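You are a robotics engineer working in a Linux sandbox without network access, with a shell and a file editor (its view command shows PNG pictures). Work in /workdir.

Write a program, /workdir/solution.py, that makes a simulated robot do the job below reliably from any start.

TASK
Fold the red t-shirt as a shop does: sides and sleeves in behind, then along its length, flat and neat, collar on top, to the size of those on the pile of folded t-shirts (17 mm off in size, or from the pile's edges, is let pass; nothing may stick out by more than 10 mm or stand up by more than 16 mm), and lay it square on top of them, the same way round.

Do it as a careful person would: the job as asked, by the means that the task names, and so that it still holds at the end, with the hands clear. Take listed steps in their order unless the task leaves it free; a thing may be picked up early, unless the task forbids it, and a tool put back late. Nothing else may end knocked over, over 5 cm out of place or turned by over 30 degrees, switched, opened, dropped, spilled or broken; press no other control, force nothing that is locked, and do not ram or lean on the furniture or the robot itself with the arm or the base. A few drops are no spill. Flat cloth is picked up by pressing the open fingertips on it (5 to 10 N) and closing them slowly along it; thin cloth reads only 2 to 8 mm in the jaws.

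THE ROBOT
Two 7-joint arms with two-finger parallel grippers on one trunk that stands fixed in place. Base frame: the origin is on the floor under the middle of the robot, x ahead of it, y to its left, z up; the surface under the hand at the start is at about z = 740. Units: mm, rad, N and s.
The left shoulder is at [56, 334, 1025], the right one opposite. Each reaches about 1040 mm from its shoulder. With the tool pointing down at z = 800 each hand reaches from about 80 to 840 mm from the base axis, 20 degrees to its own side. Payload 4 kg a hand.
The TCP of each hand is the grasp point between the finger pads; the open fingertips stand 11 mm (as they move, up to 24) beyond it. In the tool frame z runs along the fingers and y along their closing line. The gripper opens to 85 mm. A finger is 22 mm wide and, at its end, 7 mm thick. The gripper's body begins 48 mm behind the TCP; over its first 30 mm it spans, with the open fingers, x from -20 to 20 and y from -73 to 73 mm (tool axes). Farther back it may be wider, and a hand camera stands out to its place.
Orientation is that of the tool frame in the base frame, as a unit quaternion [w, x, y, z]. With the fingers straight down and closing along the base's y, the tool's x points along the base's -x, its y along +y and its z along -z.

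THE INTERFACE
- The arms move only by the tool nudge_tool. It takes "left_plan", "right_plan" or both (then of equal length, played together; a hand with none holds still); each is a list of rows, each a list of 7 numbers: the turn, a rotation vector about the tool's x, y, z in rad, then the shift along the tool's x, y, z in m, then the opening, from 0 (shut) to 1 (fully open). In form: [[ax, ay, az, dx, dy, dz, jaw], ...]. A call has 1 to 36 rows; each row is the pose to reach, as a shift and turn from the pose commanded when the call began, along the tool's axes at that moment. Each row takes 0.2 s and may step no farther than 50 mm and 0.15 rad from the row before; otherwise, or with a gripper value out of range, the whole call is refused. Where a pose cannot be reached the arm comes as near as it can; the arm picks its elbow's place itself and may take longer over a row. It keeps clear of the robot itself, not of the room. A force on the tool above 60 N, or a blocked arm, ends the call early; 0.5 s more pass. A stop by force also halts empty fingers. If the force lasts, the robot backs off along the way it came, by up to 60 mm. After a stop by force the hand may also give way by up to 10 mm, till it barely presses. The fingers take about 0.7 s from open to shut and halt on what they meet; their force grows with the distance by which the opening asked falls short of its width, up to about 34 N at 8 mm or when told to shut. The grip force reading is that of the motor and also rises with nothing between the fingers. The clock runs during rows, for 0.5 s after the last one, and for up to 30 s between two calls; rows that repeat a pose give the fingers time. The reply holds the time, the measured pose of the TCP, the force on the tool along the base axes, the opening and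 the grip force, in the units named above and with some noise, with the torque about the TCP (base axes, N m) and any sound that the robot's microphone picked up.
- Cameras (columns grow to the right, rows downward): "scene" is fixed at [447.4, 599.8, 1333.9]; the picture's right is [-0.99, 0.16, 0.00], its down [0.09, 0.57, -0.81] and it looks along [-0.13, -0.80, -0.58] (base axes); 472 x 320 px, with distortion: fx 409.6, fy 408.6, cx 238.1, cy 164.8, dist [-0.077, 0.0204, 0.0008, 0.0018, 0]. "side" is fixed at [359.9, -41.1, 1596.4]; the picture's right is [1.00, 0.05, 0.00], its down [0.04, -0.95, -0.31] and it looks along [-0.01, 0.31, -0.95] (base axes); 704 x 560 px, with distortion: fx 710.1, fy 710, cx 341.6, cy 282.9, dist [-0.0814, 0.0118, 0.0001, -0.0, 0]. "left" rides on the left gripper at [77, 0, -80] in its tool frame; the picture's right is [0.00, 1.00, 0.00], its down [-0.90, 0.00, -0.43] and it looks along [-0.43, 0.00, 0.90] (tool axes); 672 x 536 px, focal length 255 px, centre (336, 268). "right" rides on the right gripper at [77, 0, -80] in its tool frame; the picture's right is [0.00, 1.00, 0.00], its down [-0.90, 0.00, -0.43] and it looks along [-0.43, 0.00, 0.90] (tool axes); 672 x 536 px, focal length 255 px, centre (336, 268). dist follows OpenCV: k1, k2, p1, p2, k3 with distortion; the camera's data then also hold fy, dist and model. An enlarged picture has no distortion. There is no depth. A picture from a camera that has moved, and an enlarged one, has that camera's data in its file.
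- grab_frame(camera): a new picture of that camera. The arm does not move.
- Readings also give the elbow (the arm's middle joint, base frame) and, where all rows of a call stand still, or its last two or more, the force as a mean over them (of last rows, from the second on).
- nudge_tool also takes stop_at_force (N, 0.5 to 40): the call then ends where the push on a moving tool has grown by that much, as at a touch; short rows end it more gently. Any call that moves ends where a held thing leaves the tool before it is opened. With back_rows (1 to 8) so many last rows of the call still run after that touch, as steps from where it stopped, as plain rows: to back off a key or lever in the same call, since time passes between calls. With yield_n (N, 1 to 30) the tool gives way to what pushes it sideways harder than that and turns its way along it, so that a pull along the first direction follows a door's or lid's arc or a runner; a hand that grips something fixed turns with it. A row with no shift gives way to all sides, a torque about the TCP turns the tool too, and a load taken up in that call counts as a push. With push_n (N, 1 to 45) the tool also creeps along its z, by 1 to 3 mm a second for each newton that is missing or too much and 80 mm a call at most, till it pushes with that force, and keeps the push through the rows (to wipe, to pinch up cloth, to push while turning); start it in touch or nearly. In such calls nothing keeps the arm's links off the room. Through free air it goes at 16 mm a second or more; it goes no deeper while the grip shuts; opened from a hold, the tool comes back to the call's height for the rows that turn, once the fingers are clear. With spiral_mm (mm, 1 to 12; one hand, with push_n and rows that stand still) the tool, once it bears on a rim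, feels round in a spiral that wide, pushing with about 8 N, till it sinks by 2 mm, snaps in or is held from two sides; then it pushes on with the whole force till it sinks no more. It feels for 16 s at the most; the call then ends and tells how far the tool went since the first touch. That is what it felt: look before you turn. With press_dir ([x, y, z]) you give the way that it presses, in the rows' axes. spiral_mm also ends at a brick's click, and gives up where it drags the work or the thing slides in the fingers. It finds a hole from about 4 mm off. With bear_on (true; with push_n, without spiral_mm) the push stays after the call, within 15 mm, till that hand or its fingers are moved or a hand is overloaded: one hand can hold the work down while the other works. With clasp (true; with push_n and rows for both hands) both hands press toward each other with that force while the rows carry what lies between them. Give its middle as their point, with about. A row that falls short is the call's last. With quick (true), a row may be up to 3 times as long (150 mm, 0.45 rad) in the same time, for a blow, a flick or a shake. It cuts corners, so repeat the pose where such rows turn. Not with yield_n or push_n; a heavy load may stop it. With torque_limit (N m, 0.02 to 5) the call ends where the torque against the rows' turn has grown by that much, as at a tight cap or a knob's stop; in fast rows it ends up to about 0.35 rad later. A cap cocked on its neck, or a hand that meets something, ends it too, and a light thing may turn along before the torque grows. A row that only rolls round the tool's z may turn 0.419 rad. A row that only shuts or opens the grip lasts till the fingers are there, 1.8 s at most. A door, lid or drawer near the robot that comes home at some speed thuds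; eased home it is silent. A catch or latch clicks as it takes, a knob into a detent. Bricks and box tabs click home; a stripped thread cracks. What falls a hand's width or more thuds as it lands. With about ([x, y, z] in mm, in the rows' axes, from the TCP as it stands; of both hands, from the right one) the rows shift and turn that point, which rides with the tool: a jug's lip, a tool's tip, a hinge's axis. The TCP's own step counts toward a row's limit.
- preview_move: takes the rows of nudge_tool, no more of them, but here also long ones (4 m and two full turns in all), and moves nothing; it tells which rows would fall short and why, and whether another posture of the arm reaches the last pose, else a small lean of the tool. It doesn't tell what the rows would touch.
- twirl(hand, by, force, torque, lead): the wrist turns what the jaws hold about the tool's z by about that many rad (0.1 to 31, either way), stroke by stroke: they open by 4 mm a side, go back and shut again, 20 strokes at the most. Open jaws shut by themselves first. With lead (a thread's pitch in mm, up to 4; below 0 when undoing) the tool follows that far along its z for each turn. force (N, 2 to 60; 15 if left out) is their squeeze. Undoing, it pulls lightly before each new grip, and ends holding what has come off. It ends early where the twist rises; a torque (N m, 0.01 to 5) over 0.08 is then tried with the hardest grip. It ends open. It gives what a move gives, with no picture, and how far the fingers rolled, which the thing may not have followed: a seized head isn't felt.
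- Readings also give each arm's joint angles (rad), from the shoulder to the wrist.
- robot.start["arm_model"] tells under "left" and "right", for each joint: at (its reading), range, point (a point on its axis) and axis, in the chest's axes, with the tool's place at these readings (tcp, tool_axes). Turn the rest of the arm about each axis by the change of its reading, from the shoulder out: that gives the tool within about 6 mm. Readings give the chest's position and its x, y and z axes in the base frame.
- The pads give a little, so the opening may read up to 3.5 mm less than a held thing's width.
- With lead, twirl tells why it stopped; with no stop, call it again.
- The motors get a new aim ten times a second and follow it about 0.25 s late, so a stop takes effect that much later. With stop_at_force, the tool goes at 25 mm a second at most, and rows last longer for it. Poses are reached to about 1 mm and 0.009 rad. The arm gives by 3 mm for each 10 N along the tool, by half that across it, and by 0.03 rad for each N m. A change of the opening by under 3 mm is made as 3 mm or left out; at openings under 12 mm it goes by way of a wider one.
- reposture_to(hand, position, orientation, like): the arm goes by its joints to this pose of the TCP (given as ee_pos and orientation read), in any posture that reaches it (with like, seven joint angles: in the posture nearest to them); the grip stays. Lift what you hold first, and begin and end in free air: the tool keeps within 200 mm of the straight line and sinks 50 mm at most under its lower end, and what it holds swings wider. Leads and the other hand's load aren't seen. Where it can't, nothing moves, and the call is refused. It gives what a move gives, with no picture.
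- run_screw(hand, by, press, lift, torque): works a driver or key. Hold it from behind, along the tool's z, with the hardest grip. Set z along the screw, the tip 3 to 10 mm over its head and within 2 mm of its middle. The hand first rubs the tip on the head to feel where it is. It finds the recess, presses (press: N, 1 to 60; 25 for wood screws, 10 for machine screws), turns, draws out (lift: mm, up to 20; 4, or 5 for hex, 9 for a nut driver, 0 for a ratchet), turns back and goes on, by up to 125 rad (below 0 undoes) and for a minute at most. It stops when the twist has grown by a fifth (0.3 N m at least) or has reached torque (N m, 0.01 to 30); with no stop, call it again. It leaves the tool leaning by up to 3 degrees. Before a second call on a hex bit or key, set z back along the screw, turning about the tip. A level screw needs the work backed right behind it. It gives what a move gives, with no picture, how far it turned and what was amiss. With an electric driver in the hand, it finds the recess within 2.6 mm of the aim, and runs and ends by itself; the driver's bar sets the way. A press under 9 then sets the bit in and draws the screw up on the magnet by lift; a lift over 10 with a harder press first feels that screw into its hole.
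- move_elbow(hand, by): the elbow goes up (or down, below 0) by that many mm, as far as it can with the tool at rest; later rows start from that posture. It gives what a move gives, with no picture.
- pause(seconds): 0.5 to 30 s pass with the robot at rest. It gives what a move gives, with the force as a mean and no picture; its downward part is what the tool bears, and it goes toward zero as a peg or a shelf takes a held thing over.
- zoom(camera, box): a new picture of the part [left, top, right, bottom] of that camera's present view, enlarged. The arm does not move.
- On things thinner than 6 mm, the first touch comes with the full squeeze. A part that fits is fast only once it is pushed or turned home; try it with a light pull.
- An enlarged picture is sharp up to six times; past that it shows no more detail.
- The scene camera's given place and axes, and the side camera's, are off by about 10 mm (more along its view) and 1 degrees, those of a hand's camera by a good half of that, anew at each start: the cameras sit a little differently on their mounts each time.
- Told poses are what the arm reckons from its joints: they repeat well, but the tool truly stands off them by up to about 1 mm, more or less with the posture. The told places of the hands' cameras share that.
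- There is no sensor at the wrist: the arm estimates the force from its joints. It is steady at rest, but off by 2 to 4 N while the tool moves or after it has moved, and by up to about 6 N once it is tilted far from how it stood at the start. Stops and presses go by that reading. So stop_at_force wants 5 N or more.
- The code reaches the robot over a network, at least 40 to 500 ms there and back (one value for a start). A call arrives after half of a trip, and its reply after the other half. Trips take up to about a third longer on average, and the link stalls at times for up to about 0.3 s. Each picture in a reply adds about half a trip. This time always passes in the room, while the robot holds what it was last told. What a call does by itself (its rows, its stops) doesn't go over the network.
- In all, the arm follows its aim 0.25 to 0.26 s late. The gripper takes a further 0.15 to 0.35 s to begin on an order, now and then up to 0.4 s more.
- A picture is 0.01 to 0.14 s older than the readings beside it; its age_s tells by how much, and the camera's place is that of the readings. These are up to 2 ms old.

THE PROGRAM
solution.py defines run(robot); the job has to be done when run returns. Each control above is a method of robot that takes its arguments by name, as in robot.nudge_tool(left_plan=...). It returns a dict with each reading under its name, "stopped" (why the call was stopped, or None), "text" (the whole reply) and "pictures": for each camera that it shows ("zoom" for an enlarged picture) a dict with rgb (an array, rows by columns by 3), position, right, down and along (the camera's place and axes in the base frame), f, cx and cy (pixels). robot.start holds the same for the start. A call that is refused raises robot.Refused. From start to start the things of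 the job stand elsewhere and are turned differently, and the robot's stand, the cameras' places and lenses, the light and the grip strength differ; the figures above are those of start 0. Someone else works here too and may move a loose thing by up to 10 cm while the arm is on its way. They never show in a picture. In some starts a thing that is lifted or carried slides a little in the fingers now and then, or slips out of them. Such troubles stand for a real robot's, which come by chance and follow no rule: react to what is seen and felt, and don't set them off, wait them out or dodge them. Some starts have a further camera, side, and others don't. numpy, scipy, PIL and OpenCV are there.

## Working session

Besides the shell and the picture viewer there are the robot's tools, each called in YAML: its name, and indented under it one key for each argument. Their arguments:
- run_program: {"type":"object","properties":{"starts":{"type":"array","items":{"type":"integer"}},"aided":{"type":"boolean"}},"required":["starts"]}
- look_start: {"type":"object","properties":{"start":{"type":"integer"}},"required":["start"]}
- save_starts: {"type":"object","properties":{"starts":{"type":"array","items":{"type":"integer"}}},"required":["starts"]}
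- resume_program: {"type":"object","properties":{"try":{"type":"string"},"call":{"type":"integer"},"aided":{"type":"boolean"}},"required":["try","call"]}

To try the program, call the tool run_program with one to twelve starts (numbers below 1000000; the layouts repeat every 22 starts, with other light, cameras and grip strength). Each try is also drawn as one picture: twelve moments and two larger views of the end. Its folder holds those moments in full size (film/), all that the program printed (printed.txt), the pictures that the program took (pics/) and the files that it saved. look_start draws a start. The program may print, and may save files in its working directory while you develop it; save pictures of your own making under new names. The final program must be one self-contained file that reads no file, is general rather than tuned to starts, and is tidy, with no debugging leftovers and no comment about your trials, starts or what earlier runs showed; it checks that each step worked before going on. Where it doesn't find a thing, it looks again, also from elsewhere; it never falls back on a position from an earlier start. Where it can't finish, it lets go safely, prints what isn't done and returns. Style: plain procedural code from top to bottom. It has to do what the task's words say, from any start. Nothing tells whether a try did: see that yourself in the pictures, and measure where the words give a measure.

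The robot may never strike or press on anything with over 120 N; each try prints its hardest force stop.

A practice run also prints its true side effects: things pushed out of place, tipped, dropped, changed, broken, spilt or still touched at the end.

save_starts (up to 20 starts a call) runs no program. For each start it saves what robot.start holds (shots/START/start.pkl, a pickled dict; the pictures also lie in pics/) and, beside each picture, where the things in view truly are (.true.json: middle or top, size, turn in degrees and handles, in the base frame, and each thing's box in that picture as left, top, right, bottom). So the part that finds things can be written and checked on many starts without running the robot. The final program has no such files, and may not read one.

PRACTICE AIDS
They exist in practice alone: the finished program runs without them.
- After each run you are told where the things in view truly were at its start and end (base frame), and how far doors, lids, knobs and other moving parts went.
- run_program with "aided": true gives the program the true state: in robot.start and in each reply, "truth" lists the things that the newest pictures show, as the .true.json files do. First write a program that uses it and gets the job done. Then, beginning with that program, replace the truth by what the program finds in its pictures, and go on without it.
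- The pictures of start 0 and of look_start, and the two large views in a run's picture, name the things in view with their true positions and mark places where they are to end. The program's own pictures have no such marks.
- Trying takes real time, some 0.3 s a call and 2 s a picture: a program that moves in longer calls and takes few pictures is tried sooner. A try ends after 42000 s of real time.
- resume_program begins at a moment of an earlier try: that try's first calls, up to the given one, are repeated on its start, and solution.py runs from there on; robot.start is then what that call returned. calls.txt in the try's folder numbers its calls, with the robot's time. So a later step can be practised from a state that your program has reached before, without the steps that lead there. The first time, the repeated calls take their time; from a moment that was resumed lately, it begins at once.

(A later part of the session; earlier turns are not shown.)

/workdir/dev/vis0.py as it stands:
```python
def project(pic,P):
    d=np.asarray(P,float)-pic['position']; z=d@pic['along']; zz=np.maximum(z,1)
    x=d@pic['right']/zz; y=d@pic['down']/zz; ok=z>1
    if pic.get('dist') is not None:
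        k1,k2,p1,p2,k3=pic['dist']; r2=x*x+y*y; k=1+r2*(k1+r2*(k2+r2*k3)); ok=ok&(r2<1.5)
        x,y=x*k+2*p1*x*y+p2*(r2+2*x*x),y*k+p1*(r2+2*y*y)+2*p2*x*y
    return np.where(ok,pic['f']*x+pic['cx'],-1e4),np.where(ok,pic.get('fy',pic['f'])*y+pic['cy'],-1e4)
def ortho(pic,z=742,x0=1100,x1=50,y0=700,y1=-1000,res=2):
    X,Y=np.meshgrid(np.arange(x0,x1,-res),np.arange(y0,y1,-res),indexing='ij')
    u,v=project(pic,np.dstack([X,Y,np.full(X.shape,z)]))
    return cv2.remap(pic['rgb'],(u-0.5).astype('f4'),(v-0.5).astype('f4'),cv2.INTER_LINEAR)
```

```bash
cd /workdir && cat src/b_vision.py src/c_shapes.py src/d_look.py
```

```text
# ---------------------------------------------------------------- pictures

def camera_pose(picture, correction):
    """Place and axes (as columns) of the right hand's camera, put right by a turn and a shift."""
    axes = np.array([picture["right"], picture["down"], picture["along"]], float).T
    return picture["position"] + axes @ correction[3:], axes @ Rotation.from_rotvec(correction[:3]).as_matrix()


def pixels_of(picture, points):
    place, axes = camera_pose(picture, world.correction)
    seen = (points - place) @ axes
    return picture["f"] * seen[..., :2] / np.maximum(seen[..., 2:], 1) + [picture["cx"], picture["cy"]]


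def top_view(picture, middle, half, height):
    """The picture laid on a level plane, 1 mm a pixel: pixel (column, row) lies at corner + (x, y)."""
    corner = np.round(np.subtract(middle, half))
    size = np.broadcast_to(2 * np.asarray(half), 2)
    x, y = np.meshgrid(corner[0] + np.arange(size[0]), corner[1] + np.arange(size[1]))
    pixels = pixels_of(picture, np.dstack([x, y, np.full(x.shape, TABLE_Z + height)]))
    return cv2.remap(picture["rgb"], (pixels - 0.5).astype(np.float32), None, cv2.INTER_LINEAR), corner


def balanced(image):
    """Colours as multiples of the grey table's."""
    colours = image[::4, ::4].reshape(-1, 3).astype(np.float32)
    greys = colours[(colours.min(1) > 35) & (colours.max(1) < 1.55 * colours.min(1))]
    table = np.median(greys, axis=0) if len(greys) else np.float32(128)
    return cv2.GaussianBlur(image.astype(np.float32), (0, 0), 1.0) / table


def largest_patch(mask):
    """The largest patch of a mask, with its holes filled, and its outline, anticlockwise."""
    mask = cv2.morphologyEx(mask.astype(np.uint8), cv2.MORPH_OPEN, np.ones((3, 3), np.uint8))
    outline = max(cv2.findContours(mask, cv2.RETR_EXTERNAL, cv2.CHAIN_APPROX_NONE)[0],
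                  key=cv2.contourArea, default=None)
    if outline is None or cv2.contourArea(outline) < 4000:
        return None, None
    patch = cv2.drawContours(np.zeros_like(mask), [outline], 0, 1, -1)
    return patch, outline[::int(np.sign(cv2.contourArea(outline, True))), 0].astype(float)


def is_teal(red, green, blue):
    return (green > 1.35 * red + 0.02) & (blue > 1.25 * red) & (green > 0.9 * blue)


def pile_in(picture, middle, half):
    """The shape of the teal shirt on top of the pile, or None."""
    image, corner = top_view(picture, middle, half, PILE_HEIGHT - 15)
    _, outline = largest_patch(is_teal(*cv2.split(balanced(image))))
    return None if outline is None else folded_shape(outline + corner - ROUNDING * inward_normals(outline, 8))


def relief(pictures, middle, half, base):
    """Heights over a base from two views, 1 mm a pixel and 0 where the views don't agree."""
    heights, likeness = np.arange(0, 60, 2.0), []
    for height in heights:
        weaves = []
        for picture in pictures:
            image, corner = top_view(picture, middle, half, base + height)
            shade = np.log(image[..., 0].astype(np.float32) + 8)
            weave = cv2.GaussianBlur(shade, (0, 0), 0.7) - cv2.GaussianBlur(shade, (0, 0), 3)
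            weaves.append(weave / np.sqrt(cv2.GaussianBlur(weave ** 2, (0, 0), 4) + 1e-6))
        likeness.append(cv2.GaussianBlur(weaves[0] * weaves[1], (0, 0), 6))
    sure = np.max(likeness, axis=0) - np.median(likeness, axis=0) > 0.4
    return cv2.medianBlur((heights[np.argmax(likeness, axis=0)] * sure).astype(np.uint8), 9), corner


def camera_correction(pictures, middle):
    """The camera's error on its mount: what makes the rays to like spots in all pictures meet."""
    sift = cv2.SIFT_create(nfeatures=2500, contrastThreshold=0.004)
    spots = []
    for picture in pictures:
        image, corner = top_view(picture, middle, 220, 30)
        seen = cv2.erode((image.max(2) > 0).astype(np.uint8), np.ones((15, 15), np.uint8))
        keys, looks = sift.detectAndCompute(image.max(2), seen)
        xy = corner + [key.pt for key in keys]
        place, axes = camera_pose(picture, world.correction)
        spots.append((xy, looks, (np.c_[xy, np.full(len(xy), TABLE_Z + 30)] - place) @ axes))
    pairs = []
    for a in range(len(pictures)):
        for b in range(a):
            matches = cv2.BFMatcher().knnMatch(spots[a][1], spots[b][1], k=2)
            i, j = np.array([(m.queryIdx, m.trainIdx) for m, rival in matches
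                             if m.distance < 0.8 * rival.distance], int).reshape(-1, 2).T
            close = np.linalg.norm(spots[a][0][i] - spots[b][0][j], axis=1) < 45
            pairs.append((a, b, spots[a][2][i[close]], spots[b][2][j[close]]))
    usual = np.array([0.01, 0.01, 0.01, 5, 5, 5])

    def meetings(share):
        """By how much each pair of rays misses, and how high the pairs meet on the whole."""
        cameras = [camera_pose(picture, share * usual) for picture in pictures]
        gaps, heights = [], []
        for a, b, rays_a, rays_b in pairs:
            rays_a, rays_b, apart = rays_a @ cameras[a][1].T, rays_b @ cameras[b][1].T, cameras[b][0] - cameras[a][0]
            normal = np.cross(rays_a, rays_b)
            size = np.linalg.norm(normal, axis=1)
            gaps.extend(normal @ apart / size)
            heights.extend(cameras[a][0][2] + rays_a[:, 2] * np.sum(np.cross(apart, rays_b) * normal, 1) / size ** 2)
        return np.array(gaps), np.median(heights) - TABLE_Z

    def costs(share, scale):
        gaps, height = meetings(share)
        return np.r_[share, height - PILE_FACE, scale * np.sign(gaps) * np.sqrt(np.log1p((gaps / scale) ** 2))]

    if sum(len(rays) for *_, rays in pairs) < 60:
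        return None
    share = np.zeros(6)
    for scale in (4, 0.7):
        share = least_squares(costs, share, args=(scale,)).x
    gaps = abs(meetings(share)[0])
    world.dbg = ([len(p[2]) for p in pairs], np.median(gaps), *(share * usual)[3:])
    return share * usual if np.median(gaps) < 1.2 else None


def table_edges(picture, pile_y):
    """The table's near, far and left edge: the first long straight changes of colour."""
    image, corner = top_view(picture, (600, pile_y + 650), 500, 0)
    shade = np.log(balanced(image) + 0.1)

    def first_edge(band, start, way):
        change = abs(np.median(band[:, 12:] - band[:, :-12], axis=0)).max(1)[start - 6::way]
        reach = np.argmax(np.append(change[:-1], 1) > 0.08)
        return start + way * (reach + np.argmax(change[reach:reach + 30]))

    near, far = (first_edge(shade[80:560], 480, way) for way in (-1, 1))
    left = first_edge(shade[:, near + 120:far - 40].swapaxes(0, 1), 300, 1)
    return corner[0] + near, corner[0] + far, corner[1] + left


def red_shirt(picture, middle, half, height):
    """What a picture shows of the red shirt: outline, seams, and how much of its print."""
    image, corner = top_view(picture, middle, half, height)
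    red, green, blue = cv2.split(balanced(image))
    on_table = corner[1] + np.arange(len(image))[:, None] < world.left + 90
    cloth = (red > 1.5 * green + 0.02) & (red > 1.5 * blue) & (green < 1.6 * blue + 0.03) & on_table
    pink = (red > 1.12 * green) & (green > 0.85) & (red > 1.15) & (blue > 0.85 * green) & on_table
    pink = cv2.morphologyEx(pink.astype(np.uint8), cv2.MORPH_OPEN, np.ones((7, 7), np.uint8)) > 0
    patch, outline = largest_patch(cloth | pink)
    if patch is None:
        return None
    seams = cv2.morphologyEx(np.log(red + 0.05), cv2.MORPH_BLACKHAT, np.ones((13, 13), np.uint8))
    teal = cv2.erode(is_teal(red, green, blue).astype(np.uint8), np.ones((17, 17), np.uint8))
    return SimpleNamespace(pile_showing=(teal * cv2.dilate(patch, np.ones((41, 41), np.uint8))).sum() > 100,
                           outline=evenly(outline + corner, 2), area=float(patch.sum()), corner=corner,
                           seams=seams * (cloth & ~pink), printed=float((pink * patch).sum()), image=image)


# ---------------------------------------------------------------- outlines

def evenly(loop, spacing):
    """Points at even steps round a closed line."""
    loop = np.vstack([loop, loop[:1]])
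    length = np.append(0, np.cumsum(np.linalg.norm(np.diff(loop, axis=0), axis=1)))
    marks = np.arange(0, length[-1], spacing)
    return np.c_[np.interp(marks, length, loop[:, 0]), np.interp(marks, length, loop[:, 1])]


def inward_normals(loop, span):
    along = np.roll(loop, -span, 0) - np.roll(loop, span, 0)
    return along[:, ::-1] * [-1, 1] / np.maximum(np.linalg.norm(along, axis=1, keepdims=True), 1e-9)


def frame(degrees):
    """Rows: the direction and the one to the left of it."""
    return np.array([toward(degrees), toward(degrees + 90)])


def corners_of(shirt):
    """The outline's convex corners in order, each with the spot to pinch and the way in."""
    outline = shirt.outline
    before, after = outline - np.roll(outline, 14, 0), np.roll(outline, -14, 0) - outline
    turn = nearest_turn(heading(after.T) - heading(before.T), 0, 360)
    rivals = np.max([np.roll(turn, k) for k in range(-18, 19) if k], axis=0)
    inward = inward_normals(outline, 14)
    return [SimpleNamespace(index=i, turn=turn[i], tip=outline[i], inward=inward[i],
                            spot=outline[i] + 17 * inward[i])
            for i in np.flatnonzero((turn > 35) & (turn >= rivals) & (turn != np.roll(turn, 1)))]


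def stitched_share(shirt, first, last):
    """How much of the outline from one index to another has a hem's stitching beside it."""
    count = len(shirt.outline)
    run = np.arange(first, first + (last - first) % count) % count
    depths = np.arange(5, 25)[:, None]
    spots = shirt.outline[run, None] + depths * inward_normals(shirt.outline, 6)[run, None] - shirt.corner
    strip = cv2.remap(shirt.seams, spots.astype(np.float32), None, cv2.INTER_LINEAR)
    strip = cv2.blur(strip, (1, 13))
    return float(np.mean(strip[:, 3:-3].max(1) - strip.min(1) > 0.065))


def stitched_edge(shirt, corners, shortest, longest):
    """The two corners with the plainest straight, stitched edge of such a length between them, or None."""
    best, best_share = None, 0.55
    for a in corners:
        for b in corners:
            if not shortest < np.linalg.norm(b.tip - a.tip) < longest or min(a.turn, b.turn) < 50:
                continue
            edge = np.roll(shirt.outline, -a.index, 0)[:(b.index - a.index) % len(shirt.outline)]
            if abs((edge - a.tip) @ toward(heading(b.tip - a.tip) + 90)).max() < 0.09 * longest:
                share = stitched_share(shirt, a.index, b.index)
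                if share > best_share:
                    best, best_share = (a, b), share
    return best


def fit_pattern(outline, pattern, angles):
    """Origin and angle at which most of a pattern's edge lies on the outline."""
    edge = evenly(pattern, 6)
    edge_normals, normals = inward_normals(edge, 1), inward_normals(outline, 4)
    best = (-1, None, None)
    for angle in angles:
        i, j = np.nonzero(edge_normals @ frame(angle) @ normals[::3].T > np.cos(np.radians(14)))
        cells = np.round((outline[::3][j] - edge[i] @ frame(angle)) / 8).astype(int) + 200
        voted = np.unique(np.c_[i, cells] @ [160000, 400, 1]) % 160000
        votes = cv2.GaussianBlur(np.bincount(voted, minlength=160000).reshape(400, 400).astype(np.float32), (3, 3), 0)
        if votes.max() > best[0]:
            best = (votes.max(), 8.0 * (np.array(divmod(votes.argmax(), 400)) - 200), angle)
    _, origin, angle = best
    tree = cKDTree(np.c_[outline, 20 * normals])
    for _ in range(12):
        arms = edge @ frame(angle)
        gap, nearest = tree.query(np.c_[origin + arms, 20 * edge_normals @ frame(angle)])
        normal, weight = normals[nearest], 1 / (1 + (gap / 8) ** 2)
        slopes = np.c_[normal, np.radians(arms[:, 0] * normal[:, 1] - arms[:, 1] * normal[:, 0])]
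        miss = np.sum((outline[nearest] - origin - arms) * normal, axis=1)
        change = np.linalg.lstsq(slopes * weight[:, None], miss * weight, rcond=None)[0]
        origin, angle = origin + change[:2], angle + change[2]
    return origin, nearest_turn(angle, -90, 360)


def reach_at(local, axis, sign, at, band=8):
    """How far an outline reaches along +-axis where its other coordinate is about `at`."""
    return np.max(sign * local[abs(local[:, 1 - axis] - at) < band, axis], initial=-1000)


def folded_shape(outline, collar_near=None):
    """Middle, collar direction and size of a folded shirt; the fold's end is the straight one."""
    (x, y), sides, angle = cv2.minAreaRect(outline.astype(np.float32))

    def unevenness(way):
        local = (outline - (x, y)) @ frame(way).T
        return np.ptp([reach_at(local, 0, 1, at, 3) + reach_at(local, 0, 1, -at, 3) for at in range(0, 76, 5)])

    if collar_near is None:
        collar_near = max(angle + 90 * (sides[1] > sides[0]) + np.array([0, 180]), key=unevenness)
    angle = nearest_turn(angle, collar_near, 90)
    local = (outline - (x, y)) @ frame(angle).T
    marks = np.arange(-80, 71, 10)
    spine = [(reach_at(local, 1, 1, at) - reach_at(local, 1, -1, at)) / 2 for at in marks]
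    angle = nearest_turn(angle + np.degrees(np.polyfit(marks, spine, 1)[0]), 0, 360)
    local = outline @ frame(angle).T
    middle = (local.min(0) + local.max(0)) / 2
    return SimpleNamespace(middle=middle @ frame(angle), angle=angle, axes=frame(angle),
                           size=np.ptp(local, axis=0), local=local - middle, outline=outline)


# ---------------------------------------------------------------- looking

def viewpoint(camera_xy, camera_height, yaw, tilt):
    """The right hand's way point that brings its camera to a place."""
    lean = tilt * toward(yaw)
    tip = np.array([*camera_xy, camera_height]) - tool_rotation(yaw, lean).apply([77, 0, -104])
    return waypoint(tip, tip[2], yaw, lean, 1.0)


def close_up(middle, half, height):
    """An enlarged picture of a level square from where the right hand is."""
    position, rotation = measured_pose("right")
    right, down, along = rotation.apply([[0, 1, 0], [-0.902, 0, -0.4315], [-0.4315, 0, 0.902]])
    camera = dict(world.robot.start["pictures"]["right"], position=position + rotation.apply([77, 0, -80]),
                  right=right, down=down, along=along)
    square = np.array([[middle[0] + a * half, middle[1] + b * half, TABLE_Z + height]
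                       for a in (-1, 1) for b in (-1, 1)])
    pixels = np.clip(pixels_of(camera, square), 0, camera["rgb"].shape[1::-1]).astype(int)
    world.reading = {**world.reading, **world.robot.zoom(camera="right", box=np.r_[pixels.min(0), pixels.max(0)].tolist())}
    return world.reading["pictures"]["zoom"]


def look_down(middle, half, height=0.0):
    """Bring the right hand's camera over a square, the left hand aside unless it holds, and take it."""
    camera_height = np.clip(height + 2 * half, 360, 560)
    camera_xy = np.minimum(middle, (540 + (560 - camera_height) / 2, -20 + (560 - camera_height) / 2))
    view = viewpoint(camera_xy, camera_height, 0, 10 + 0.6 * heading((camera_height, middle[0] - camera_xy[0])))
    goals = {"right": view} if holds("left") else {"left": parked("left"), "right": view}
    with suppress(Setback):
        move({hand: [risen(hand), goal + (risen(hand) - goal) * (0.3 if hand == "left" else 0.7), goal]
              for hand, goal in goals.items()})
    for hand, goal in goals.items():
        if is_twisted(hand) and world.at[hand][HEIGHT] > 120:
            untwist(hand)
        if abs(world.at[hand] - goal).max() > 10:
            move({hand: [risen(hand), goal]})
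    return close_up(middle, half, height)


def search_places(middle):
    """Where to look for a thing: where it should be, twice, then all along the table."""
    return [middle, middle] + [np.array([540, y]) for y in (-150, -550, 200)]


def find(outline_in, middle, half, height, name):
    """Look until a thing is seen whole, and give what outline_in(picture, middle, half) made of it."""
    for place in search_places(middle):
        for _ in range(3):
            thing = outline_in(look_down(place, half, height), place, half)
            if thing is None:
                break
            if abs(thing.outline - place).max() < half - 4:
                return thing
            place, half = (thing.outline.min(0) + thing.outline.max(0)) / 2, min(half + 50, 340)
        half = 340
    raise Setback(f"{name} can't be found")


def find_shirt(middle, half=320, height=3.0):
    return find(lambda *view: red_shirt(*view, height), middle, half, height, "the red shirt")


def find_pile(middle):
    """Find the pile, and choose the place beside it where the shirt is folded."""
    world.pile = find(pile_in, middle, 170, PILE_HEIGHT, "the pile")
    clear_of_pile = world.pile.outline[:, 1].max() + 60 + SHIRT_LENGTH / 2
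    world.place = np.array([max(530, world.near + 235),
                            min(max(105, clear_of_pile), world.left - 35 - SHIRT_LENGTH / 2)])


def survey():
    """Take up the working posture, calibrate the hand camera, and find the table and the pile."""
    for hand in HANDS:
        untwist(hand)
    middle = find(pile_in, np.array([540, -400]), 340, PILE_HEIGHT, "the pile").middle
    for _ in range(3):
        pictures = []
        for offset, height, yaw, tilt in (((0, 0), 330, 0, 10), ((-20, 120), 350, -75, 15),
                                          ((-70, -70), 330, 60, 25), ((-130, 60), 300, 0, 35)):
            move({"right": viewpoint(middle + offset, height, yaw, tilt)})
            pictures.append(close_up(middle, 150, PILE_HEIGHT))
        correction = camera_correction(pictures, middle)
        if correction is not None:
            break
    else:
        raise Setback("the hand camera can't be calibrated")
    world.correction = correction
    move({"right": viewpoint((500, min(middle[1] + 400, 0)), 570, 0, 21)})
    overview = world.robot.grab_frame(camera="right")["pictures"]["right"]
    world.near, world.far, world.left = table_edges(overview, middle[1])
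    find_pile(middle)
```

```bash
cd /workdir && cat src/e_cloth.py; cat ed.py mk.sh so.py sm.py
```

```text
# ---------------------------------------------------------------- handling cloth

def holds(hand):
    return world.at[hand][JAW] == 0 and world.reading[hand + "_gripper_width"] > 0.5


def both(pairs):
    """A list of {hand: way point} as {hand: list of way points}."""
    return {hand: [pair[hand] for pair in pairs] for hand in pairs[0]}


def pair_of(left_xy, right_xy):
    """Two spots as their middle, the direction from the right one to the left one, and their distance."""
    return ((left_xy + right_xy) / 2, nearest_turn(heading(left_xy - right_xy), 90, 360),
            np.linalg.norm(left_xy - right_xy))


def held_pair():
    return pair_of(world.at["left"][XY], world.at["right"][XY])


def slanted(hand, across, slant, grip_yaw):
    """The rotation of one hand of a pair whose fingers point (ahead, toward the other hand) by so many degrees."""
    return (Rotation.from_euler("ZYX", [across, SIDE[hand] * slant[1], -slant[0]], degrees=True)
            * tool_rotation(grip_yaw, (0, 0)))


def abreast(middle, height, across, span, slants=UPRIGHT):
    """Both hands `span` apart, the left one toward `across`, each turned as it took hold."""
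    return {hand: waypoint(middle + SIDE[hand] * span / 2 * toward(across), height,
                           *attitude(slanted(hand, across, slant, world.grip_yaw[hand]), across + world.grip_yaw[hand]))
            for hand, slant in zip(HANDS, slants)}


def pinch(spots, inward, gather=0.0):
    """Press the open fingertips on the cloth and shut them, going inward by `gather` meanwhile.

    After a miss, once more with a wider bite."""
    move({hand: [parted(hand, changed(spot, 150)), changed(spot, 55)] for hand, spot in spots.items()})
    for _ in range(2):
        paths = {}
        for hand, spot in spots.items():
            width_rise, closing_rise = abs(tool_pose(hand, spot)[1].as_matrix()[2, :2])
            low = changed(spot, 9 * width_rise + (3 + 25 * spot[JAW]) * closing_rise)
            paths[hand] = [changed(low, 14), low, low, changed(low, shift=gather * inward[hand]),
                           changed(low, shift=gather * inward[hand], jaw=0)]
        move(paths, [14, 7.5, 7.5, 7.5, 7.5])
        spots = {hand: changed(spot, -1, 8 * inward[hand], min(spot[JAW] + 0.2, 1))
                 for hand, spot in spots.items() if not holds(hand)}
        if not spots:
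            return
        move({hand: [changed(spot, 25, jaw=0), changed(spot, 25), changed(spot, 25)] for hand, spot in spots.items()})
    raise Setback("the cloth wasn't caught")


def pinch_edge(left_xy, right_xy, inward, height=0.0, slants=UPRIGHT, gather=0.0):
    """Pinch two spots on one edge, the jaws closing across it, or across an arm that has to stretch."""
    middle, across, span = pair_of(left_xy, right_xy)
    world.grip_yaw = {hand: nearest_turn(0, -30 * SIDE[hand] - (across + LAY_ANGLE + 90) / 2, 180) for hand in HANDS}
    spots = {hand: changed(spot, jaw=0.42) for hand, spot in abreast(middle, height, across, span, slants).items()}
    for hand, spot in spots.items():
        if abs(tool_pose(hand, spot)[1].as_matrix()[2, 1]) > 0.24:
            out = unit(spot[XY] - SHOULDER[hand][:2])
            spots[hand] = waypoint(spot[XY] + 6 * out, height, heading(out), jaw=0.65)
            world.grip_yaw[hand] = heading(out) - across
    pinch(spots, dict.fromkeys(HANDS, inward), gather)


def pinch_sides(left_xy, right_xy, height=0.0, slants=UPRIGHT, gather=0.0):
    """Pinch two opposite edges, the jaws closing along the line between the hands."""
    middle, across, span = pair_of(left_xy, right_xy)
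    world.grip_yaw = dict.fromkeys(HANDS, -90)
    spots = abreast(middle, height, across, span, slants)
    pinch({hand: changed(spot, jaw=0.45) for hand, spot in spots.items()},
          {hand: -SIDE[hand] * toward(across) for hand in HANDS}, gather)


def carry(paths, step=45):
    move(paths, step)
    if not all(holds(hand) for hand in paths):
        raise Setback("the cloth slipped out")


def release(aways, jaw=0.3):
    """Open the jaws and draw each hand away in its direction, which lays the pinched edge down."""
    paths = {}
    for hand, away in aways.items():
        opened, away = changed(world.at[hand], jaw=jaw), unit(away)
        paths[hand] = [opened] + [changed(opened, way * away[2], way * away[:2]) for way in (12, 30, 70)]
    move(paths)


def stand_back(hands):
    """Open these hands and take them aside one by one; a hand that can't move yet is tried again."""
    for hand in 2 * list(hands):
        with suppress(Setback, world.robot.Refused):
            world.reading = world.robot.nudge_tool(**{hand + "_plan": [[0, 0, 0, 0, 0, 0, 0.5]]})
            world.at[hand][JAW] = 0.5
            move({hand: [risen(hand), parked(hand)]})


def let_go():
    """Bring whatever still hangs from the hands down on the free part of the table, and stand back."""
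    holding = [hand for hand in HANDS if holds(hand)]
    stand_back(hand for hand in HANDS if hand not in holding)
    if holding:
        shift = world.place - np.mean([world.at[hand][XY] for hand in holding], axis=0)
        over = {hand: changed(risen(hand), shift=shift) for hand in holding}
        with suppress(Setback, world.robot.Refused):
            move({hand: [point, changed(point, 60 - point[HEIGHT])] for hand, point in over.items()})
        stand_back(holding)


# ---------------------------------------------------------------- spreading the shirt out

def corner_spot(hand, corner):
    yaw = nearest_turn(heading(corner.inward) + 90, heading(corner.spot - SHOULDER[hand][:2]), 180)
    return waypoint(corner.spot, 0, yaw, jaw=0.4)


def depth_in_pile(xy):
    """How far inside the pile's outline a spot lies; below 0 outside it."""
    return cv2.pointPolygonTest(world.pile.outline.astype(np.float32), tuple(xy), True)


def on_free_table(xy):
    return (world.near + 10 < xy[0] < min(world.far - 45, 900) and xy[1] < world.left - 10
            and depth_in_pile(xy) < -45 and xy[1] > world.pile.middle[1] - 100)


def free_corners(shirt):
    corners = [corner for corner in corners_of(shirt) if on_free_table(corner.spot)]
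    if not corners:
        raise Setback("no corner of the shirt lies within reach")
    return corners


def fetch(shirt):
    """Bring the shirt from on or behind the pile back to the folding place, with the right hand."""
    normals = inward_normals(shirt.outline, 14)
    edges = [SimpleNamespace(spot=spot, inward=inward) for spot, inward in zip(shirt.outline + 35 * normals, normals)
             if on_free_table(spot) or depth_in_pile(spot) > 25]
    if not edges:
        raise Setback("the shirt lies out of reach")
    edge = min(edges, key=lambda edge: np.linalg.norm(edge.spot - world.place))
    spot = changed(corner_spot("right", edge), (PILE_HEIGHT + 2) * (depth_in_pile(edge.spot) > 0), jaw=0.9)
    pinch({"right": spot}, {"right": edge.inward})
    carry({"right": [changed(spot, 380), waypoint(world.place - (0, 100), 400), waypoint(world.place + (0, 100), 30)]})
    release({"right": UP}, 0.5)
    find_pile(world.pile.middle)


def lay_toward_robot():
    """Lift what both hands hold till it hangs free, and lay it down trailing behind them."""
    middle, across, span = held_pair()
    world.grip_yaw = {hand: world.at[hand][YAW] - across for hand in HANDS}
    end = np.array([max(world.near + 40, 320), min(world.place[1] + 30, world.left - 40 - span / 2)])
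    start = np.array([min(world.far - 110, 810), end[1]])
    carry(both([abreast(middle, 150, across, span), abreast((middle + start) / 2, 400, (across + 90) / 2, span),
                abreast(start, 420, 90, span), abreast(start, 420, 90, span), abreast(start, 400, 90, span),
                abreast(end, 15, 90, span)]))
    release(dict.fromkeys(HANDS, UP), 0.45)
    world.last_held = [world.at[hand][XY] for hand in HANDS]


def draw_out(shirt):
    """Draw the shirt out by a cuff or another corner, take its farthest corner too, and lay it down spread."""
    corners = free_corners(shirt)
    cuff = stitched_edge(shirt, corners, 35, 115)
    first = max(cuff or corners, key=lambda corner: np.linalg.norm(corner.tip - shirt.outline.mean(0)) / 300 + max(
        stitched_share(shirt, corner.index - 30, corner.index - 4),
        stitched_share(shirt, corner.index + 4, corner.index + 30)))
    move({"right": changed(parked("right"), shift=(0, min(0, first.spot[1])))})
    pinch({"left": corner_spot("left", first)}, {"left": first.inward})
    end = np.array([world.place[0] - 30, min(world.place[1] + 230, world.left - 70)])
    start, yaw = end - (0, 430), world.at["left"][YAW]
    carry({"left": [waypoint(shirt.outline.mean(0), 250, yaw), waypoint(start, 480), waypoint(start, 480),
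                    waypoint(start, 440), waypoint(end, 25)]})
    corners = free_corners(find_shirt(end - (0, 240)))
    second = max(corners, key=lambda corner: np.linalg.norm(corner.tip - end) + 0.3 * corner.turn, default=None)
    if second is None or np.linalg.norm(second.spot - end) < 220:
        raise Setback("the shirt didn't draw out")
    pinch({"right": corner_spot("right", second)}, {"right": second.inward})
    lay_toward_robot()


def spread_by_tip(shirt):
    """Take the corner that hung lowest and the farther of those held last, and lay the shirt down anew."""
    corners = free_corners(shirt)
    tip = max(corners, key=lambda corner: corner.tip[0] + 0.5 * min(corner.turn, 90))
    held = max(world.last_held, key=lambda xy: np.linalg.norm(xy - tip.tip))
    other = min(corners, key=lambda corner: np.linalg.norm(corner.tip - held))
    if np.linalg.norm(tip.spot - other.spot) < 220:
        raise Setback("no two corners lie far enough apart")
    taken = dict(zip(HANDS, sorted((tip, other), key=lambda corner: -corner.spot @ toward(80))))
    pinch({hand: corner_spot(hand, taken[hand]) for hand in HANDS}, {hand: taken[hand].inward for hand in HANDS})
    lay_toward_robot()


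def lay_across(sign, hanging):
    """Lift what both hands hold till it hangs free, and lay it across the table, to the right if sign is 1."""
    middle, across, span = held_pair()
    way, final = sign * toward(LAY_ANGLE), LAY_ANGLE + 90
    end = world.place + (hanging - SHIRT_LENGTH / 2) * way
    start, turning = end - (hanging + 45) * way, np.array([500, 50])
    path = [abreast(middle + 40 * unit(turning - middle), 160, across, span)]
    path += [abreast(turning, hanging + 45, angle, span)
             for angle in np.linspace(across, final, 2 + int(abs(across - final) / 20))]
    path += [abreast(start, hanging + above, final, span + 6) for above in (40, 35, 30, 25, 20)]
    path = [{hand: parted(hand, point) for hand, point in pair.items()} for pair in path]
    path += [abreast(end - short * way, height, final, span + 6, [(-trailing * sign, 0)] * 2)
             for short, height, trailing in ((28, 75, 10), (28, 45, 20), (28, 22, 20), (0, 8, 20))]
    carry(both(path))
    release(dict.fromkeys(HANDS, [*way, 2]), 0.35)


def hem_of(shirt):
    return stitched_edge(shirt, free_corners(shirt), 1.6 * BODY_HALF, 2.16 * BODY_HALF)


def lay_by_hem(shirt):
    """Hang the shirt up by the two corners of its hem, which opens the shoulders."""
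    first, second = hem_of(shirt)
    along, inward = frame(heading(second.tip - first.tip))
    spots = [second.tip + 13 * inward - 15 * along, first.tip + 13 * inward + 15 * along]
    pinch_edge(*sorted(spots, key=lambda xy: -xy @ toward(65)), inward)
    lay_across(1, SHIRT_LENGTH - 18)


def lay_by_shoulders(shirt):
    """Hang the open shirt up by its shoulders, which smooths the body and lets the sleeves drop."""
    places = np.array([[12 - reach_at(shirt.local, 0, -1, out, 3), out] for out in (SHOULDER_HOLD, -SHOULDER_HOLD)])
    pinch_edge(*sorted(shirt.origin + places @ shirt.axes, key=lambda xy: -xy @ toward(65)), shirt.axes[0])
    lay_across(-1, SHIRT_LENGTH - places[:, 0].mean())


def turn_over(shirt):
    """Hang the open shirt up by its hem and turn it round before laying it down."""
    spots = [shirt.origin + np.array([reach_at(shirt.local, 0, 1, 0.9 * out) - 20, out]) @ shirt.axes
             for out in (14 - BODY_HALF, BODY_HALF - 14)]
    spots.sort(key=lambda xy: -xy @ toward(130))
    pinch_sides(*spots, 0, [(18 * SIDE[hand] * unit(spots[0] - spots[1])[0], 0) for hand in HANDS])
    lay_across(1, SHIRT_LENGTH - 18)


def flat_pose(shirt, angles=range(0, 360, 6)):
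    """Fit the flat shirt's pattern; adds its origin, its axes and the outline in those axes."""
    shirt.origin, shirt.angle = fit_pattern(shirt.outline, FLAT_SHIRT, angles)
    shirt.axes = frame(shirt.angle)
    shirt.local = (shirt.outline - shirt.origin) @ shirt.axes.T
    return shirt


def edges_in_place(shirt):
    """Whether the shirt lies open, with its sleeves out, and flat: all its edges on the pattern's."""
    edge = evenly(FLAT_SHIRT, 6)
    gaps, (level, out) = cKDTree(shirt.local).query(edge)[0], edge.T
    shoulders, body = gaps[(level < 100) & (abs(out) < 130)], gaps[level > 215]
    lies_open = shoulders.max() < 30 and np.percentile(gaps[(level > 215) & (level < 340)], 80) < 22
    sleeves_out = min(reach_at(shirt.local, 1, sign, SLEEVE_LEVEL - 10, 20) for sign in (1, -1)) > BODY_HALF + 18
    return lies_open, sleeves_out, shoulders.max() < 14 and body.max() < 22 and np.percentile(body, 85) < 13


def next_step(shirt, done):
    """What to do with the shirt after the steps done so far; None once it lies ready for folding."""
    far_off = np.linalg.norm(shirt.outline.mean(0) - SHOULDER["left"][:2]) > 880
    if far_off or max(map(depth_in_pile, shirt.outline[::5])) > 30:
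        return fetch
    lies_open, sleeves_out, lies_flat = edges_in_place(shirt)
    if lies_open and shirt.printed > 1500:
        return turn_over
    off_place = np.linalg.norm(shirt.origin + SHIRT_LENGTH / 2 * shirt.axes[0] - world.place)
    if lies_flat and sleeves_out and abs(shirt.angle - LAY_ANGLE) < 15 and off_place < 50:
        return None
    fitting = {lay_by_shoulders: lies_open and done[-1] is not lay_by_shoulders,
               lay_by_hem: hem_of(shirt),
               spread_by_tip: done[-1] in (draw_out, spread_by_tip) and shirt.area > 70000}
    return next((step for step, fits in fitting.items() if fits and done[-2:] != [step, step]), draw_out)


def spread_out():
    """Work on the shirt till it lies flat, face down and across the table."""
    done = [survey]
    for _ in range(14):
        try:
            shirt = flat_pose(find_shirt(world.place + (20, -30), 340))
            step = next_step(shirt, done)
            if step is None:
                return shirt
            done.append(step)
            step(shirt)
        except Setback as setback:
            print("Taking hold anew:", setback)
            done.append(let_go)
            let_go()
    raise Setback("the shirt doesn't come to lie flat")


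def sub(f,a,b,c=1):
    s=open(f).read(); assert a in s,(f,a); open(f,'w').write(s.replace(a,b,c))
def cut(f,a,b,new):
    s=open(f).read(); i=s.index(a); j=s.index(b,i) if b else len(s); open(f,'w').write(s[:i]+new+s[j:])
A,B,C,D,E,F,G=('src/'+n for n in ('a_motion.py','b_vision.py','c_shapes.py','d_look.py','e_cloth.py','f_fold.py','g_pile.py'))
H='dev/hooks.py'
#!/bin/bash
cat src/[a-z]_*.py dev/hooks.py ${1:+dev/$1.py} > solution.py; python3 -m py_compile solution.py; date
# so.py GLOB... : top views of the last packet with its seam response
from tools import *
import re
S={}; exec(''.join(open(f).read() for f in sorted(glob.glob('src/[a-z]_*.py'))),S); w=S['world']
def finals(gs):
  for g in gs:
   for d in sorted(glob.glob('runs/'+g)):
    t=open(d+'/printed.txt').read(); WW=pickle.load(open(d+'/world.pkl','rb')); W=sorted(WW)
    F=dict(zip(W,sorted(glob.glob(d+'/pics/*zoom.png'),key=lambda s:int(re.findall(r'\d+',s)[-1]))[-len(W):]))
    c=[int(x) for x in re.findall(r'\[(\d+) [^\]]*\]\s+find_packet[^\n]*vs true',t)]
    if not c: continue
    vars(w).update(WW[c[-1]]); p=load(F[c[-1]])
    s=S['red_shirt'](p,w.pile.middle,165,58); S['find_shirt']=lambda *a:s
    yield d[5:].replace('_start',':'),s,S['find_packet'](w.pile.middle,w.pile.angle,42)
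if __name__=='__main__':
  ims=[];lab=[]
  for n,s,k in finals(sys.argv[1:]):
    v,u=np.mgrid[135:-135:-.7,125:-125:-.7]; m=(k.middle+np.dstack([v,u])@k.axes-s.corner).astype(np.float32)
    ims+= [cv2.remap(s.image,m,None,1)[...,::-1].copy(),cv2.cvtColor(np.clip(cv2.remap(s.seams,m,None,1)*1000,0,255).astype(np.uint8),cv2.COLOR_GRAY2BGR)]; lab+=[n,str(getattr(k,'showing',''))]
  mont(ims,'tmp/m.jpg',8,240,lab)
# sm.py RUNGLOB : one-line step summary per try
import sys,glob,re
for d in sorted(glob.glob('runs/'+sys.argv[1]),key=lambda s:int(re.findall(r'\d+',s)[-1])):
    o=[]; top=''
    for l in open(d+'/printed.txt'):
        l=l.strip(); m=re.match(r'\[(\d+) (\d+)s r(\d+)\]\s+(.*)',l); c,t=(m[1],m[4]) if m else ('',l)
        t=re.sub(r'(\d)\.\d+',r'\1',t).replace(', ',',')
        k=t.split(' ')[0]
        if not t: continue
        if k=='survey': o.append('L%s v%s'%(t.split()[2],t.split()[4]))
        elif k in('draw_out','spread_by_tip','lay_by_hem','lay_by_shoulders','lay_by_sleeves','turn_over'): o.append({'draw_out':'D','spread_by_tip':'T','lay_by_hem':'H','lay_by_shoulders':'s','lay_by_sleeves':'S','turn_over':'X'}[k]+c)
        elif k=='NOTE': o.append('!meet' if 'other arm' in t else '!block' if 'blocked' in t else '!left' if 'left the' in t or 'leaves' in t else '!'+t[7:70])
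        elif k=='truth': top=re.search(r'top (\d+)',t)[1]
        elif k=='first': o.append('first'+c+t[6:])
        elif k=='sides': w=eval(t[6:].replace('] [','],['));o=[x for i,x in enumerate(o) if i<len(o)-1 or x[:5]!='strip'];o.append('strip%s %d/%d/%d'%(c,w[1][1],w[1][4],w[1][-1]))
        elif k=='find_packet': p=t.split(' '); o=[x for i,x in enumerate(o) if i<len(o)-1 or x[0]!='P' or ('vs' in x)!=(len(p)>8)]; o.append('P%s%s^%s'%(c,p[3],top)+(' w'+p[5]+' vs'+''.join(p[9:]) if len(p)>8 else ''))
        elif k in('pinch','edges_in_place','camera_correction','find_pile','fold_length','lay_on_pile','slants') and 'failed' not in t: pass
        elif l.startswith(('File','~','^','Traceback','try:','fault =','lay_on_pile(','step =','if r and','Not done: the red')): pass
        else: o.append('<'+t[:int(sys.argv[2]) if len(sys.argv)>2 else 60].replace('Taking hold anew: ','')+'>')
    oo=[x for i,x in enumerate(o) if i==0 or x.lower()!=o[i-1].lower()]
    print(d.split('start')[-1]+':',' '.join(oo)[:1100])
```

```bash
cd /workdir && cat dry.py tools.py tf.py tl.py; python3 sm.py '042*'
```

```text
# kinematic dry run of every step on all layouts with faked sight
import glob,sys,numpy as np,json,traceback
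from types import SimpleNamespace as NS
from scipy.spatial.transform import Rotation as R
S={}; exec(''.join(open(f).read() for f in sorted(glob.glob('src/[a-z]_*.py'))),S); w=S['world']
np.set_printoptions(precision=0,suppress=True)
def line(h,p,r):
    a=r.apply([0,0,1]); W=p-310*a; O=S['SHOULDER'][h]; d=min(np.linalg.norm(W-O),734); o=(W-O)/np.linalg.norm(W-O); b=np.arccos(np.clip((d*d+314**2-421**2)/(2*d*314),-1,1))
    E=W-314*(o*np.cos(b)-S['unit']([0,0,1]-o*o[2])*np.sin(b)); return np.vstack([np.linspace(x,y,20) for x,y in((O,E),(E,W),(W,p-80*a))])
class Bot:
    class Refused(Exception): pass
    def __init__(s): s.p={h:np.array([400,380.*g,1024]) for h,g in S['SIDE'].items()}; s.r={h:S['tool_rotation'](0,(0,0)) for h in s.p}; s.rows=0; s.gap={}; s.q7={}
    def rd(s): return dict(stopped=None,text='',time_s=0,**{h+k:v for h in s.p for k,v in(('_ee_pos',s.p[h]),('_orientation',np.roll(s.r[h].as_quat(),1)),('_gripper_width',4),('_joint angles',[0,1,0,1,0,1,0]))})
    def nudge_tool(s,**k):
        old={h:(s.p[h],s.r[h]) for h in s.p}
        for h in s.p:
            if h+'_plan' in k:
                P=np.array(k[h+'_plan'],float); d=np.diff(np.vstack([np.zeros(7),P]),axis=0)
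                assert len(P)<=36 and np.linalg.norm(d[:,3:6],axis=1).max()<=.05
                rs=R.from_rotvec(np.vstack([np.zeros(3),P[:,:3]])); assert (rs[:-1].inv()*rs[1:]).magnitude().max()<=.15
                s.p[h]=s.p[h]+s.r[h].apply(P[-1,3:6]*1000); s.r[h]=s.r[h]*rs[-1]; n=len(P)
        import sys as _s; f=_s._getframe(); st=[]
        while f: st.append(f.f_code.co_name); f=f.f_back
        name=next((x for x in st if x in('look_down','pat','carry_packet','fold_length','turn_face_up','fold_side','turn_over','lay_by_shoulders','slide_pile','fetch')),'-')
        for t in range(n):
            L=[line(h,*(old[h] if h+'_plan' not in k else (old[h][0]+old[h][1].apply(np.array(k[h+'_plan'][t][3:6])*1000),old[h][1]*R.from_rotvec(k[h+'_plan'][t][:3])))) for h in s.p]
            for h,l in zip(s.p,L):
                if h+'_plan' in k:
                    r=old[h][1]*R.from_rotvec(k[h+'_plan'][t][:3]); u=S['unit'](l[39]-l[20]); z=r.apply([0,0,1]); n5=S['unit'](np.cross(u,z)); 
                    s.q7[name]=max(s.q7.get(name,0),int(abs(np.degrees(np.arctan2(r.apply([1,0,0])@n5,-r.apply([0,1,0])@n5)))))
            Dm=np.linalg.norm(L[0][:,None]-L[1],axis=2); ij=np.unravel_index(Dm.argmin(),Dm.shape); s.gap[name]=min(s.gap.get(name,(999,)),(int(Dm.min()),int(ij[0]),int(ij[1]),L[0][-1].astype(int).tolist(),L[1][-1].astype(int).tolist()))
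        s.rows+=n; return s.rd()
P=json.load(open('dev/piles.json')); P=P if isinstance(P,list) else list(P.values())
box=np.array([[-114,-94],[92,-94],[114,-52],[100,0],[114,52],[92,94],[-114,94.]])
def shape(m,a): p=S['folded_shape'](S['evenly'](m+box@S['frame'](a),2),a); p.printed=4000; p.pile_showing=False; return p
for i,p in enumerate(P):
    if len(sys.argv)>1 and str(i) not in sys.argv[1:]: continue
    b=Bot(); out=[]; near=350 if i in(1,7,11,13,16,18) else 250; at=[np.array(p[:2],float)]
    vars(w).update(robot=b,reading=b.rd(),near=near,far=near+640,left={14:97,6:241,9:299,4:349,12:352}.get(i,400),variant=i in(2,8,12,14,9),direct=0,pile_home=None,log=lambda *a:out.append(a) if a[0]=='slants' else 0)
    b.start=dict(__import__('pickle').load(open('shots/0/start.pkl','rb')))
    w.at={h:S['measured_waypoint'](h,0,1.) for h in b.p}
    S['close_up']=lambda *a:None; S['pile_in']=lambda *a:shape(at[0],p[2]); S['bump_on']=lambda *a:None
    S.setdefault('sp',S['slide_pile'])
    def slide(m,d): S['sp'](m,d); at[0]=at[0]+d; out.append(('slide',d))
    S['slide_pile']=slide
    def fp(m,a,base=0): S['look_down'](m,180,base); return shape(m,a)
    S['find_packet']=fp
    try:
        S['find_pile'](at[0]); ax=S['frame'](-85); o=w.place-216*ax[0]
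        def sh(lo=-300,hi=300): q=S['FLAT_SHIRT'].astype(float); q[:,1]=q[:,1].clip(lo,hi); return S['flat_pose'](NS(outline=S['evenly'](o+q@ax,2)),[-85])
        for f in 'lay_by_shoulders turn_over'.split(): S[f](sh()); S['look_down'](w.place,340)
        seq=[sh(hi=90),sh(-85,85),sh(-85,85),NS(outline=o+((sh(-90,90).outline-o)@ax.T).clip(None,230)@ax)]
        S['find_shirt']=lambda m,*a:(S['look_down'](m,*a),seq.pop(0))[1]
        S['lay_on_pile'](S['fold_length'](S['fold_sides'](sh()))); out.append(S['settle']())
        if w.pile_home is not None: S['red_shirt']=lambda *a:None; S['slide_pile_home'](); S['find_pile'](at[0])
        S['fetch'](shape(at[0],p[2])); S['let_go']()
    except Exception: traceback.print_exc()
    print(i,w.place,[o[1] if o and o[0]=='slants' else o for o in out],{k[:9]:v for k,v in b.gap.items() if v[0]<135 and k not in('lay_by_shoulders')},{k:v for k,v in b.q7.items() if v>140})
import json,pickle,glob,os,sys,numpy as np,cv2
from mont import mont
np.set_printoptions(precision=1, suppress=True, linewidth=200)
exec(open('/workdir/dev/vis0.py').read())
def load(f):
    p=json.load(open(f[:-4]+'.json')); p={k:(np.array(v) if isinstance(v,list) else v) for k,v in p.items()}
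    p['rgb']=cv2.imread(f)[...,::-1].copy(); return p
def grid(im,x0,y0,res,step=100):
    im=im.copy()
    for x in range(0,1200,step):
        r=int((x0-x)/res); cv2.line(im,(0,r),(im.shape[1],r),(90,90,90),1); cv2.putText(im,str(x),(0,r),0,0.45,(0,255,0),1)
    for y in range(-1000,800,step):
        c=int((y0-y)/res); cv2.line(im,(c,0),(c,im.shape[0]),(90,90,90),1); cv2.putText(im,str(y),(c,im.shape[0]-3),0,0.45,(0,255,0),1)
    return im
# tf.py GLOB : true final corners in the true pile's frame (pile not slid)
import sys,glob,re,json,numpy as np
P=json.load(open('dev/piles.json')); P=P if isinstance(P,list) else list(P.values())
for g in sys.argv[1:]:
 for d in sorted(glob.glob('runs/'+g)):
    t=open(d+'/printed.txt').read(); L=t.split('\n'); n=int(d.split('start')[1]); p=P[n%22]; a=np.radians(p[2]); ax=np.array([[np.cos(a),np.sin(a)],[-np.sin(a),np.cos(a)]])
    if 'vs true' not in t or 'slide_pile' in t: continue
    l=[l for l in L if 'truth' in l][-1]; m=re.search(r'truth (\[\[.*?\]\]) (\[.*?\]).*top (\d+).*corners (.*)',l)
    f=lambda q:((np.array(q)[...,:2]-p[:2])@ax.T).round().astype(int).tolist()
    c=f(eval(m[4])); c.sort(key=lambda q:(q[0]>0,q[1]<0))
    pin=eval('['+[l for l in L if 'pinch (' in l][-1].split('pinch')[1].replace(') (','),(')+']')
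    print(d[5:].replace('_start',':'),'L%d'%(n%22),p[2],'fold',c[:2],'sh',c[2:],'neck',f(eval(m[2])),'hem',f(eval(m[1])[:2]),m[3],[q[2] for q in pin])
# tl.py GLOB : true corners round the length fold
import sys,glob,re,numpy as np
for g in sys.argv[1:]:
 for d in sorted(glob.glob('runs/'+g)):
    L=open(d+'/printed.txt').read().split('\n')
    i=[k for k,l in enumerate(L) if '] sides' in l]
    if not i: continue
    i=i[-1]; T=[];P=[]
    for l in L[i-1:i+5]:
        if 'truth' in l: m=re.search(r'truth (\[\[.*?\]\]) (\[.*?\]).*corners (.*)',l); T.append((np.array(eval(m[1]))[:2,:2].mean(0),np.array(eval(m[2]))[:2],np.array(eval(m[3]))))
        elif 'pinch (' in l: P.append(eval('['+l.split('pinch')[1].replace(') (','),(')+']'))
    if len(T)<2 or not P: print(d,'-'); continue
    pm=(np.array(P[0][0][1])+P[0][1][1])/2; way=(pm-T[0][1])/np.linalg.norm(pm-T[0][1]); ax=np.array([way,[-way[1],way[0]]])
    f=lambda p:((p-T[0][1])@ax.T).round().astype(int).tolist()
    print(d[5:].replace('_start',':'),'ang',round(np.degrees(np.arctan2(*way[::-1]))),'pins',[(f(np.array(p[1])),p[2],p[3]) for p in P[0]],'x',P[0][0][1][0],'hem',f(T[0][0]),'-> neck',f(T[1][1]),'hem',f(T[1][0]),'cor',sorted(f(T[1][2])))
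100: L12 v0 D22 H34 first49[82,89] strip59 170/170/173 P69[219,184]^778 !meet <Not right yet: an arm fell short>
106: L18 v0 D18 T30 H36 first51[82,90] strip61 164/164/164 P71[220,171]^783 P84[228,179]^815 w[167,176,178] vs[-121,-88][108,90]1 <relief 9517 20 28> <The red shirt lies folded on the pile.>
111: L1 v0 D18 T30 H38 first53[77,81] strip63 169/172/174 P73[213,185]^780 P86[227,214]^811 w[173,203,209] vs[-133,-106][95,108]1 <relief 24752 24 30> <Not right yet: it doesn't lie square on the pile>
116: L6 v0 D20 H32 first47[80,86] strip57 169/170/171 P67[221,177]^782 P80[236,195]^811 w[170,188,191] vs[-123,-101][115,96]1 <relief 20805 22 28> <The red shirt lies folded on the pile.>
118: L8 v0 D18 H30 first45[82,90] strip55 163/165/169 <FORCE [-2,19,11] [-0,-14,4]> P65[215,179]^780 P80[235,205]^813 w[169,194,192] vs[-124,-107][111,97]0 <relief 21988 18 28> <Not right yet: it measures [236. 205.] mm,the pile [228. 188>
119: L9 v0 D20 H32 first47[81,85] strip57 158/166/168 P63[215,176]^785 <slide_pile> P70[215,175]^785 P83[225,188]^811 w[168,181,185] vs[-146,-46][85,144]4 <relief 22904 20 26> <The red shirt lies folded on the pile.> <slide_pile>
120: L10 v0 D20 H33 first48[87,94] strip58 168/169/172 P68[216,180]^781 P81[232,193]^814 w[172,185,188] vs[-124,-102][110,91]1 <relief 19588 22 30> <The red shirt lies folded on the pile.>
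123: L13 v0 D20 H32 s41 first54[82,90] strip64 170/170/171 P74[221,185]^778 P87[234,191]^810 w[169,185,188] vs[-125,-90][110,102]1 <relief 22492 20 26> <The red shirt lies folded on the pile.>
124: L14 v0 D22 H34 first49[84,81] strip59 171/171/175 P65[242,184]^803 <slide_pile> P73[242,185]^803 P86[228,218]^809 w[174,197,216] vs[-206,125][23,344]2 <relief 27829 18 26> <Not right yet: it doesn't lie square on the pile> <slide_pile>
136: L4 v0 D20 H33 first48[82,90] strip58 172/175/177 P68[222,187]^780 P82[238,206]^812 w[178,200,200] vs[-140,-114][97,91]0 <relief 24114 24 32> <Not right yet: it doesn't lie square on the pile>
137: L5 v0 D20 T32 H39 first54[77,82] strip64 179/178/173 P74[221,184]^783 P87[234,204]^814 w[179,196,202] vs[-127,-98][108,106]3 <relief 22598 22 32> <Not right yet: it measures [235. 205.] mm,the pile [229. 189>
352: L0 v0 D20 H33 first48[88,95] strip58 166/169/170 P68[224,185]^782 P81[242,202]^814 w[171,196,187] vs[-126,-104][119,99]3 <relief 24031 20 30> <The red shirt lies folded on the pile.>
```

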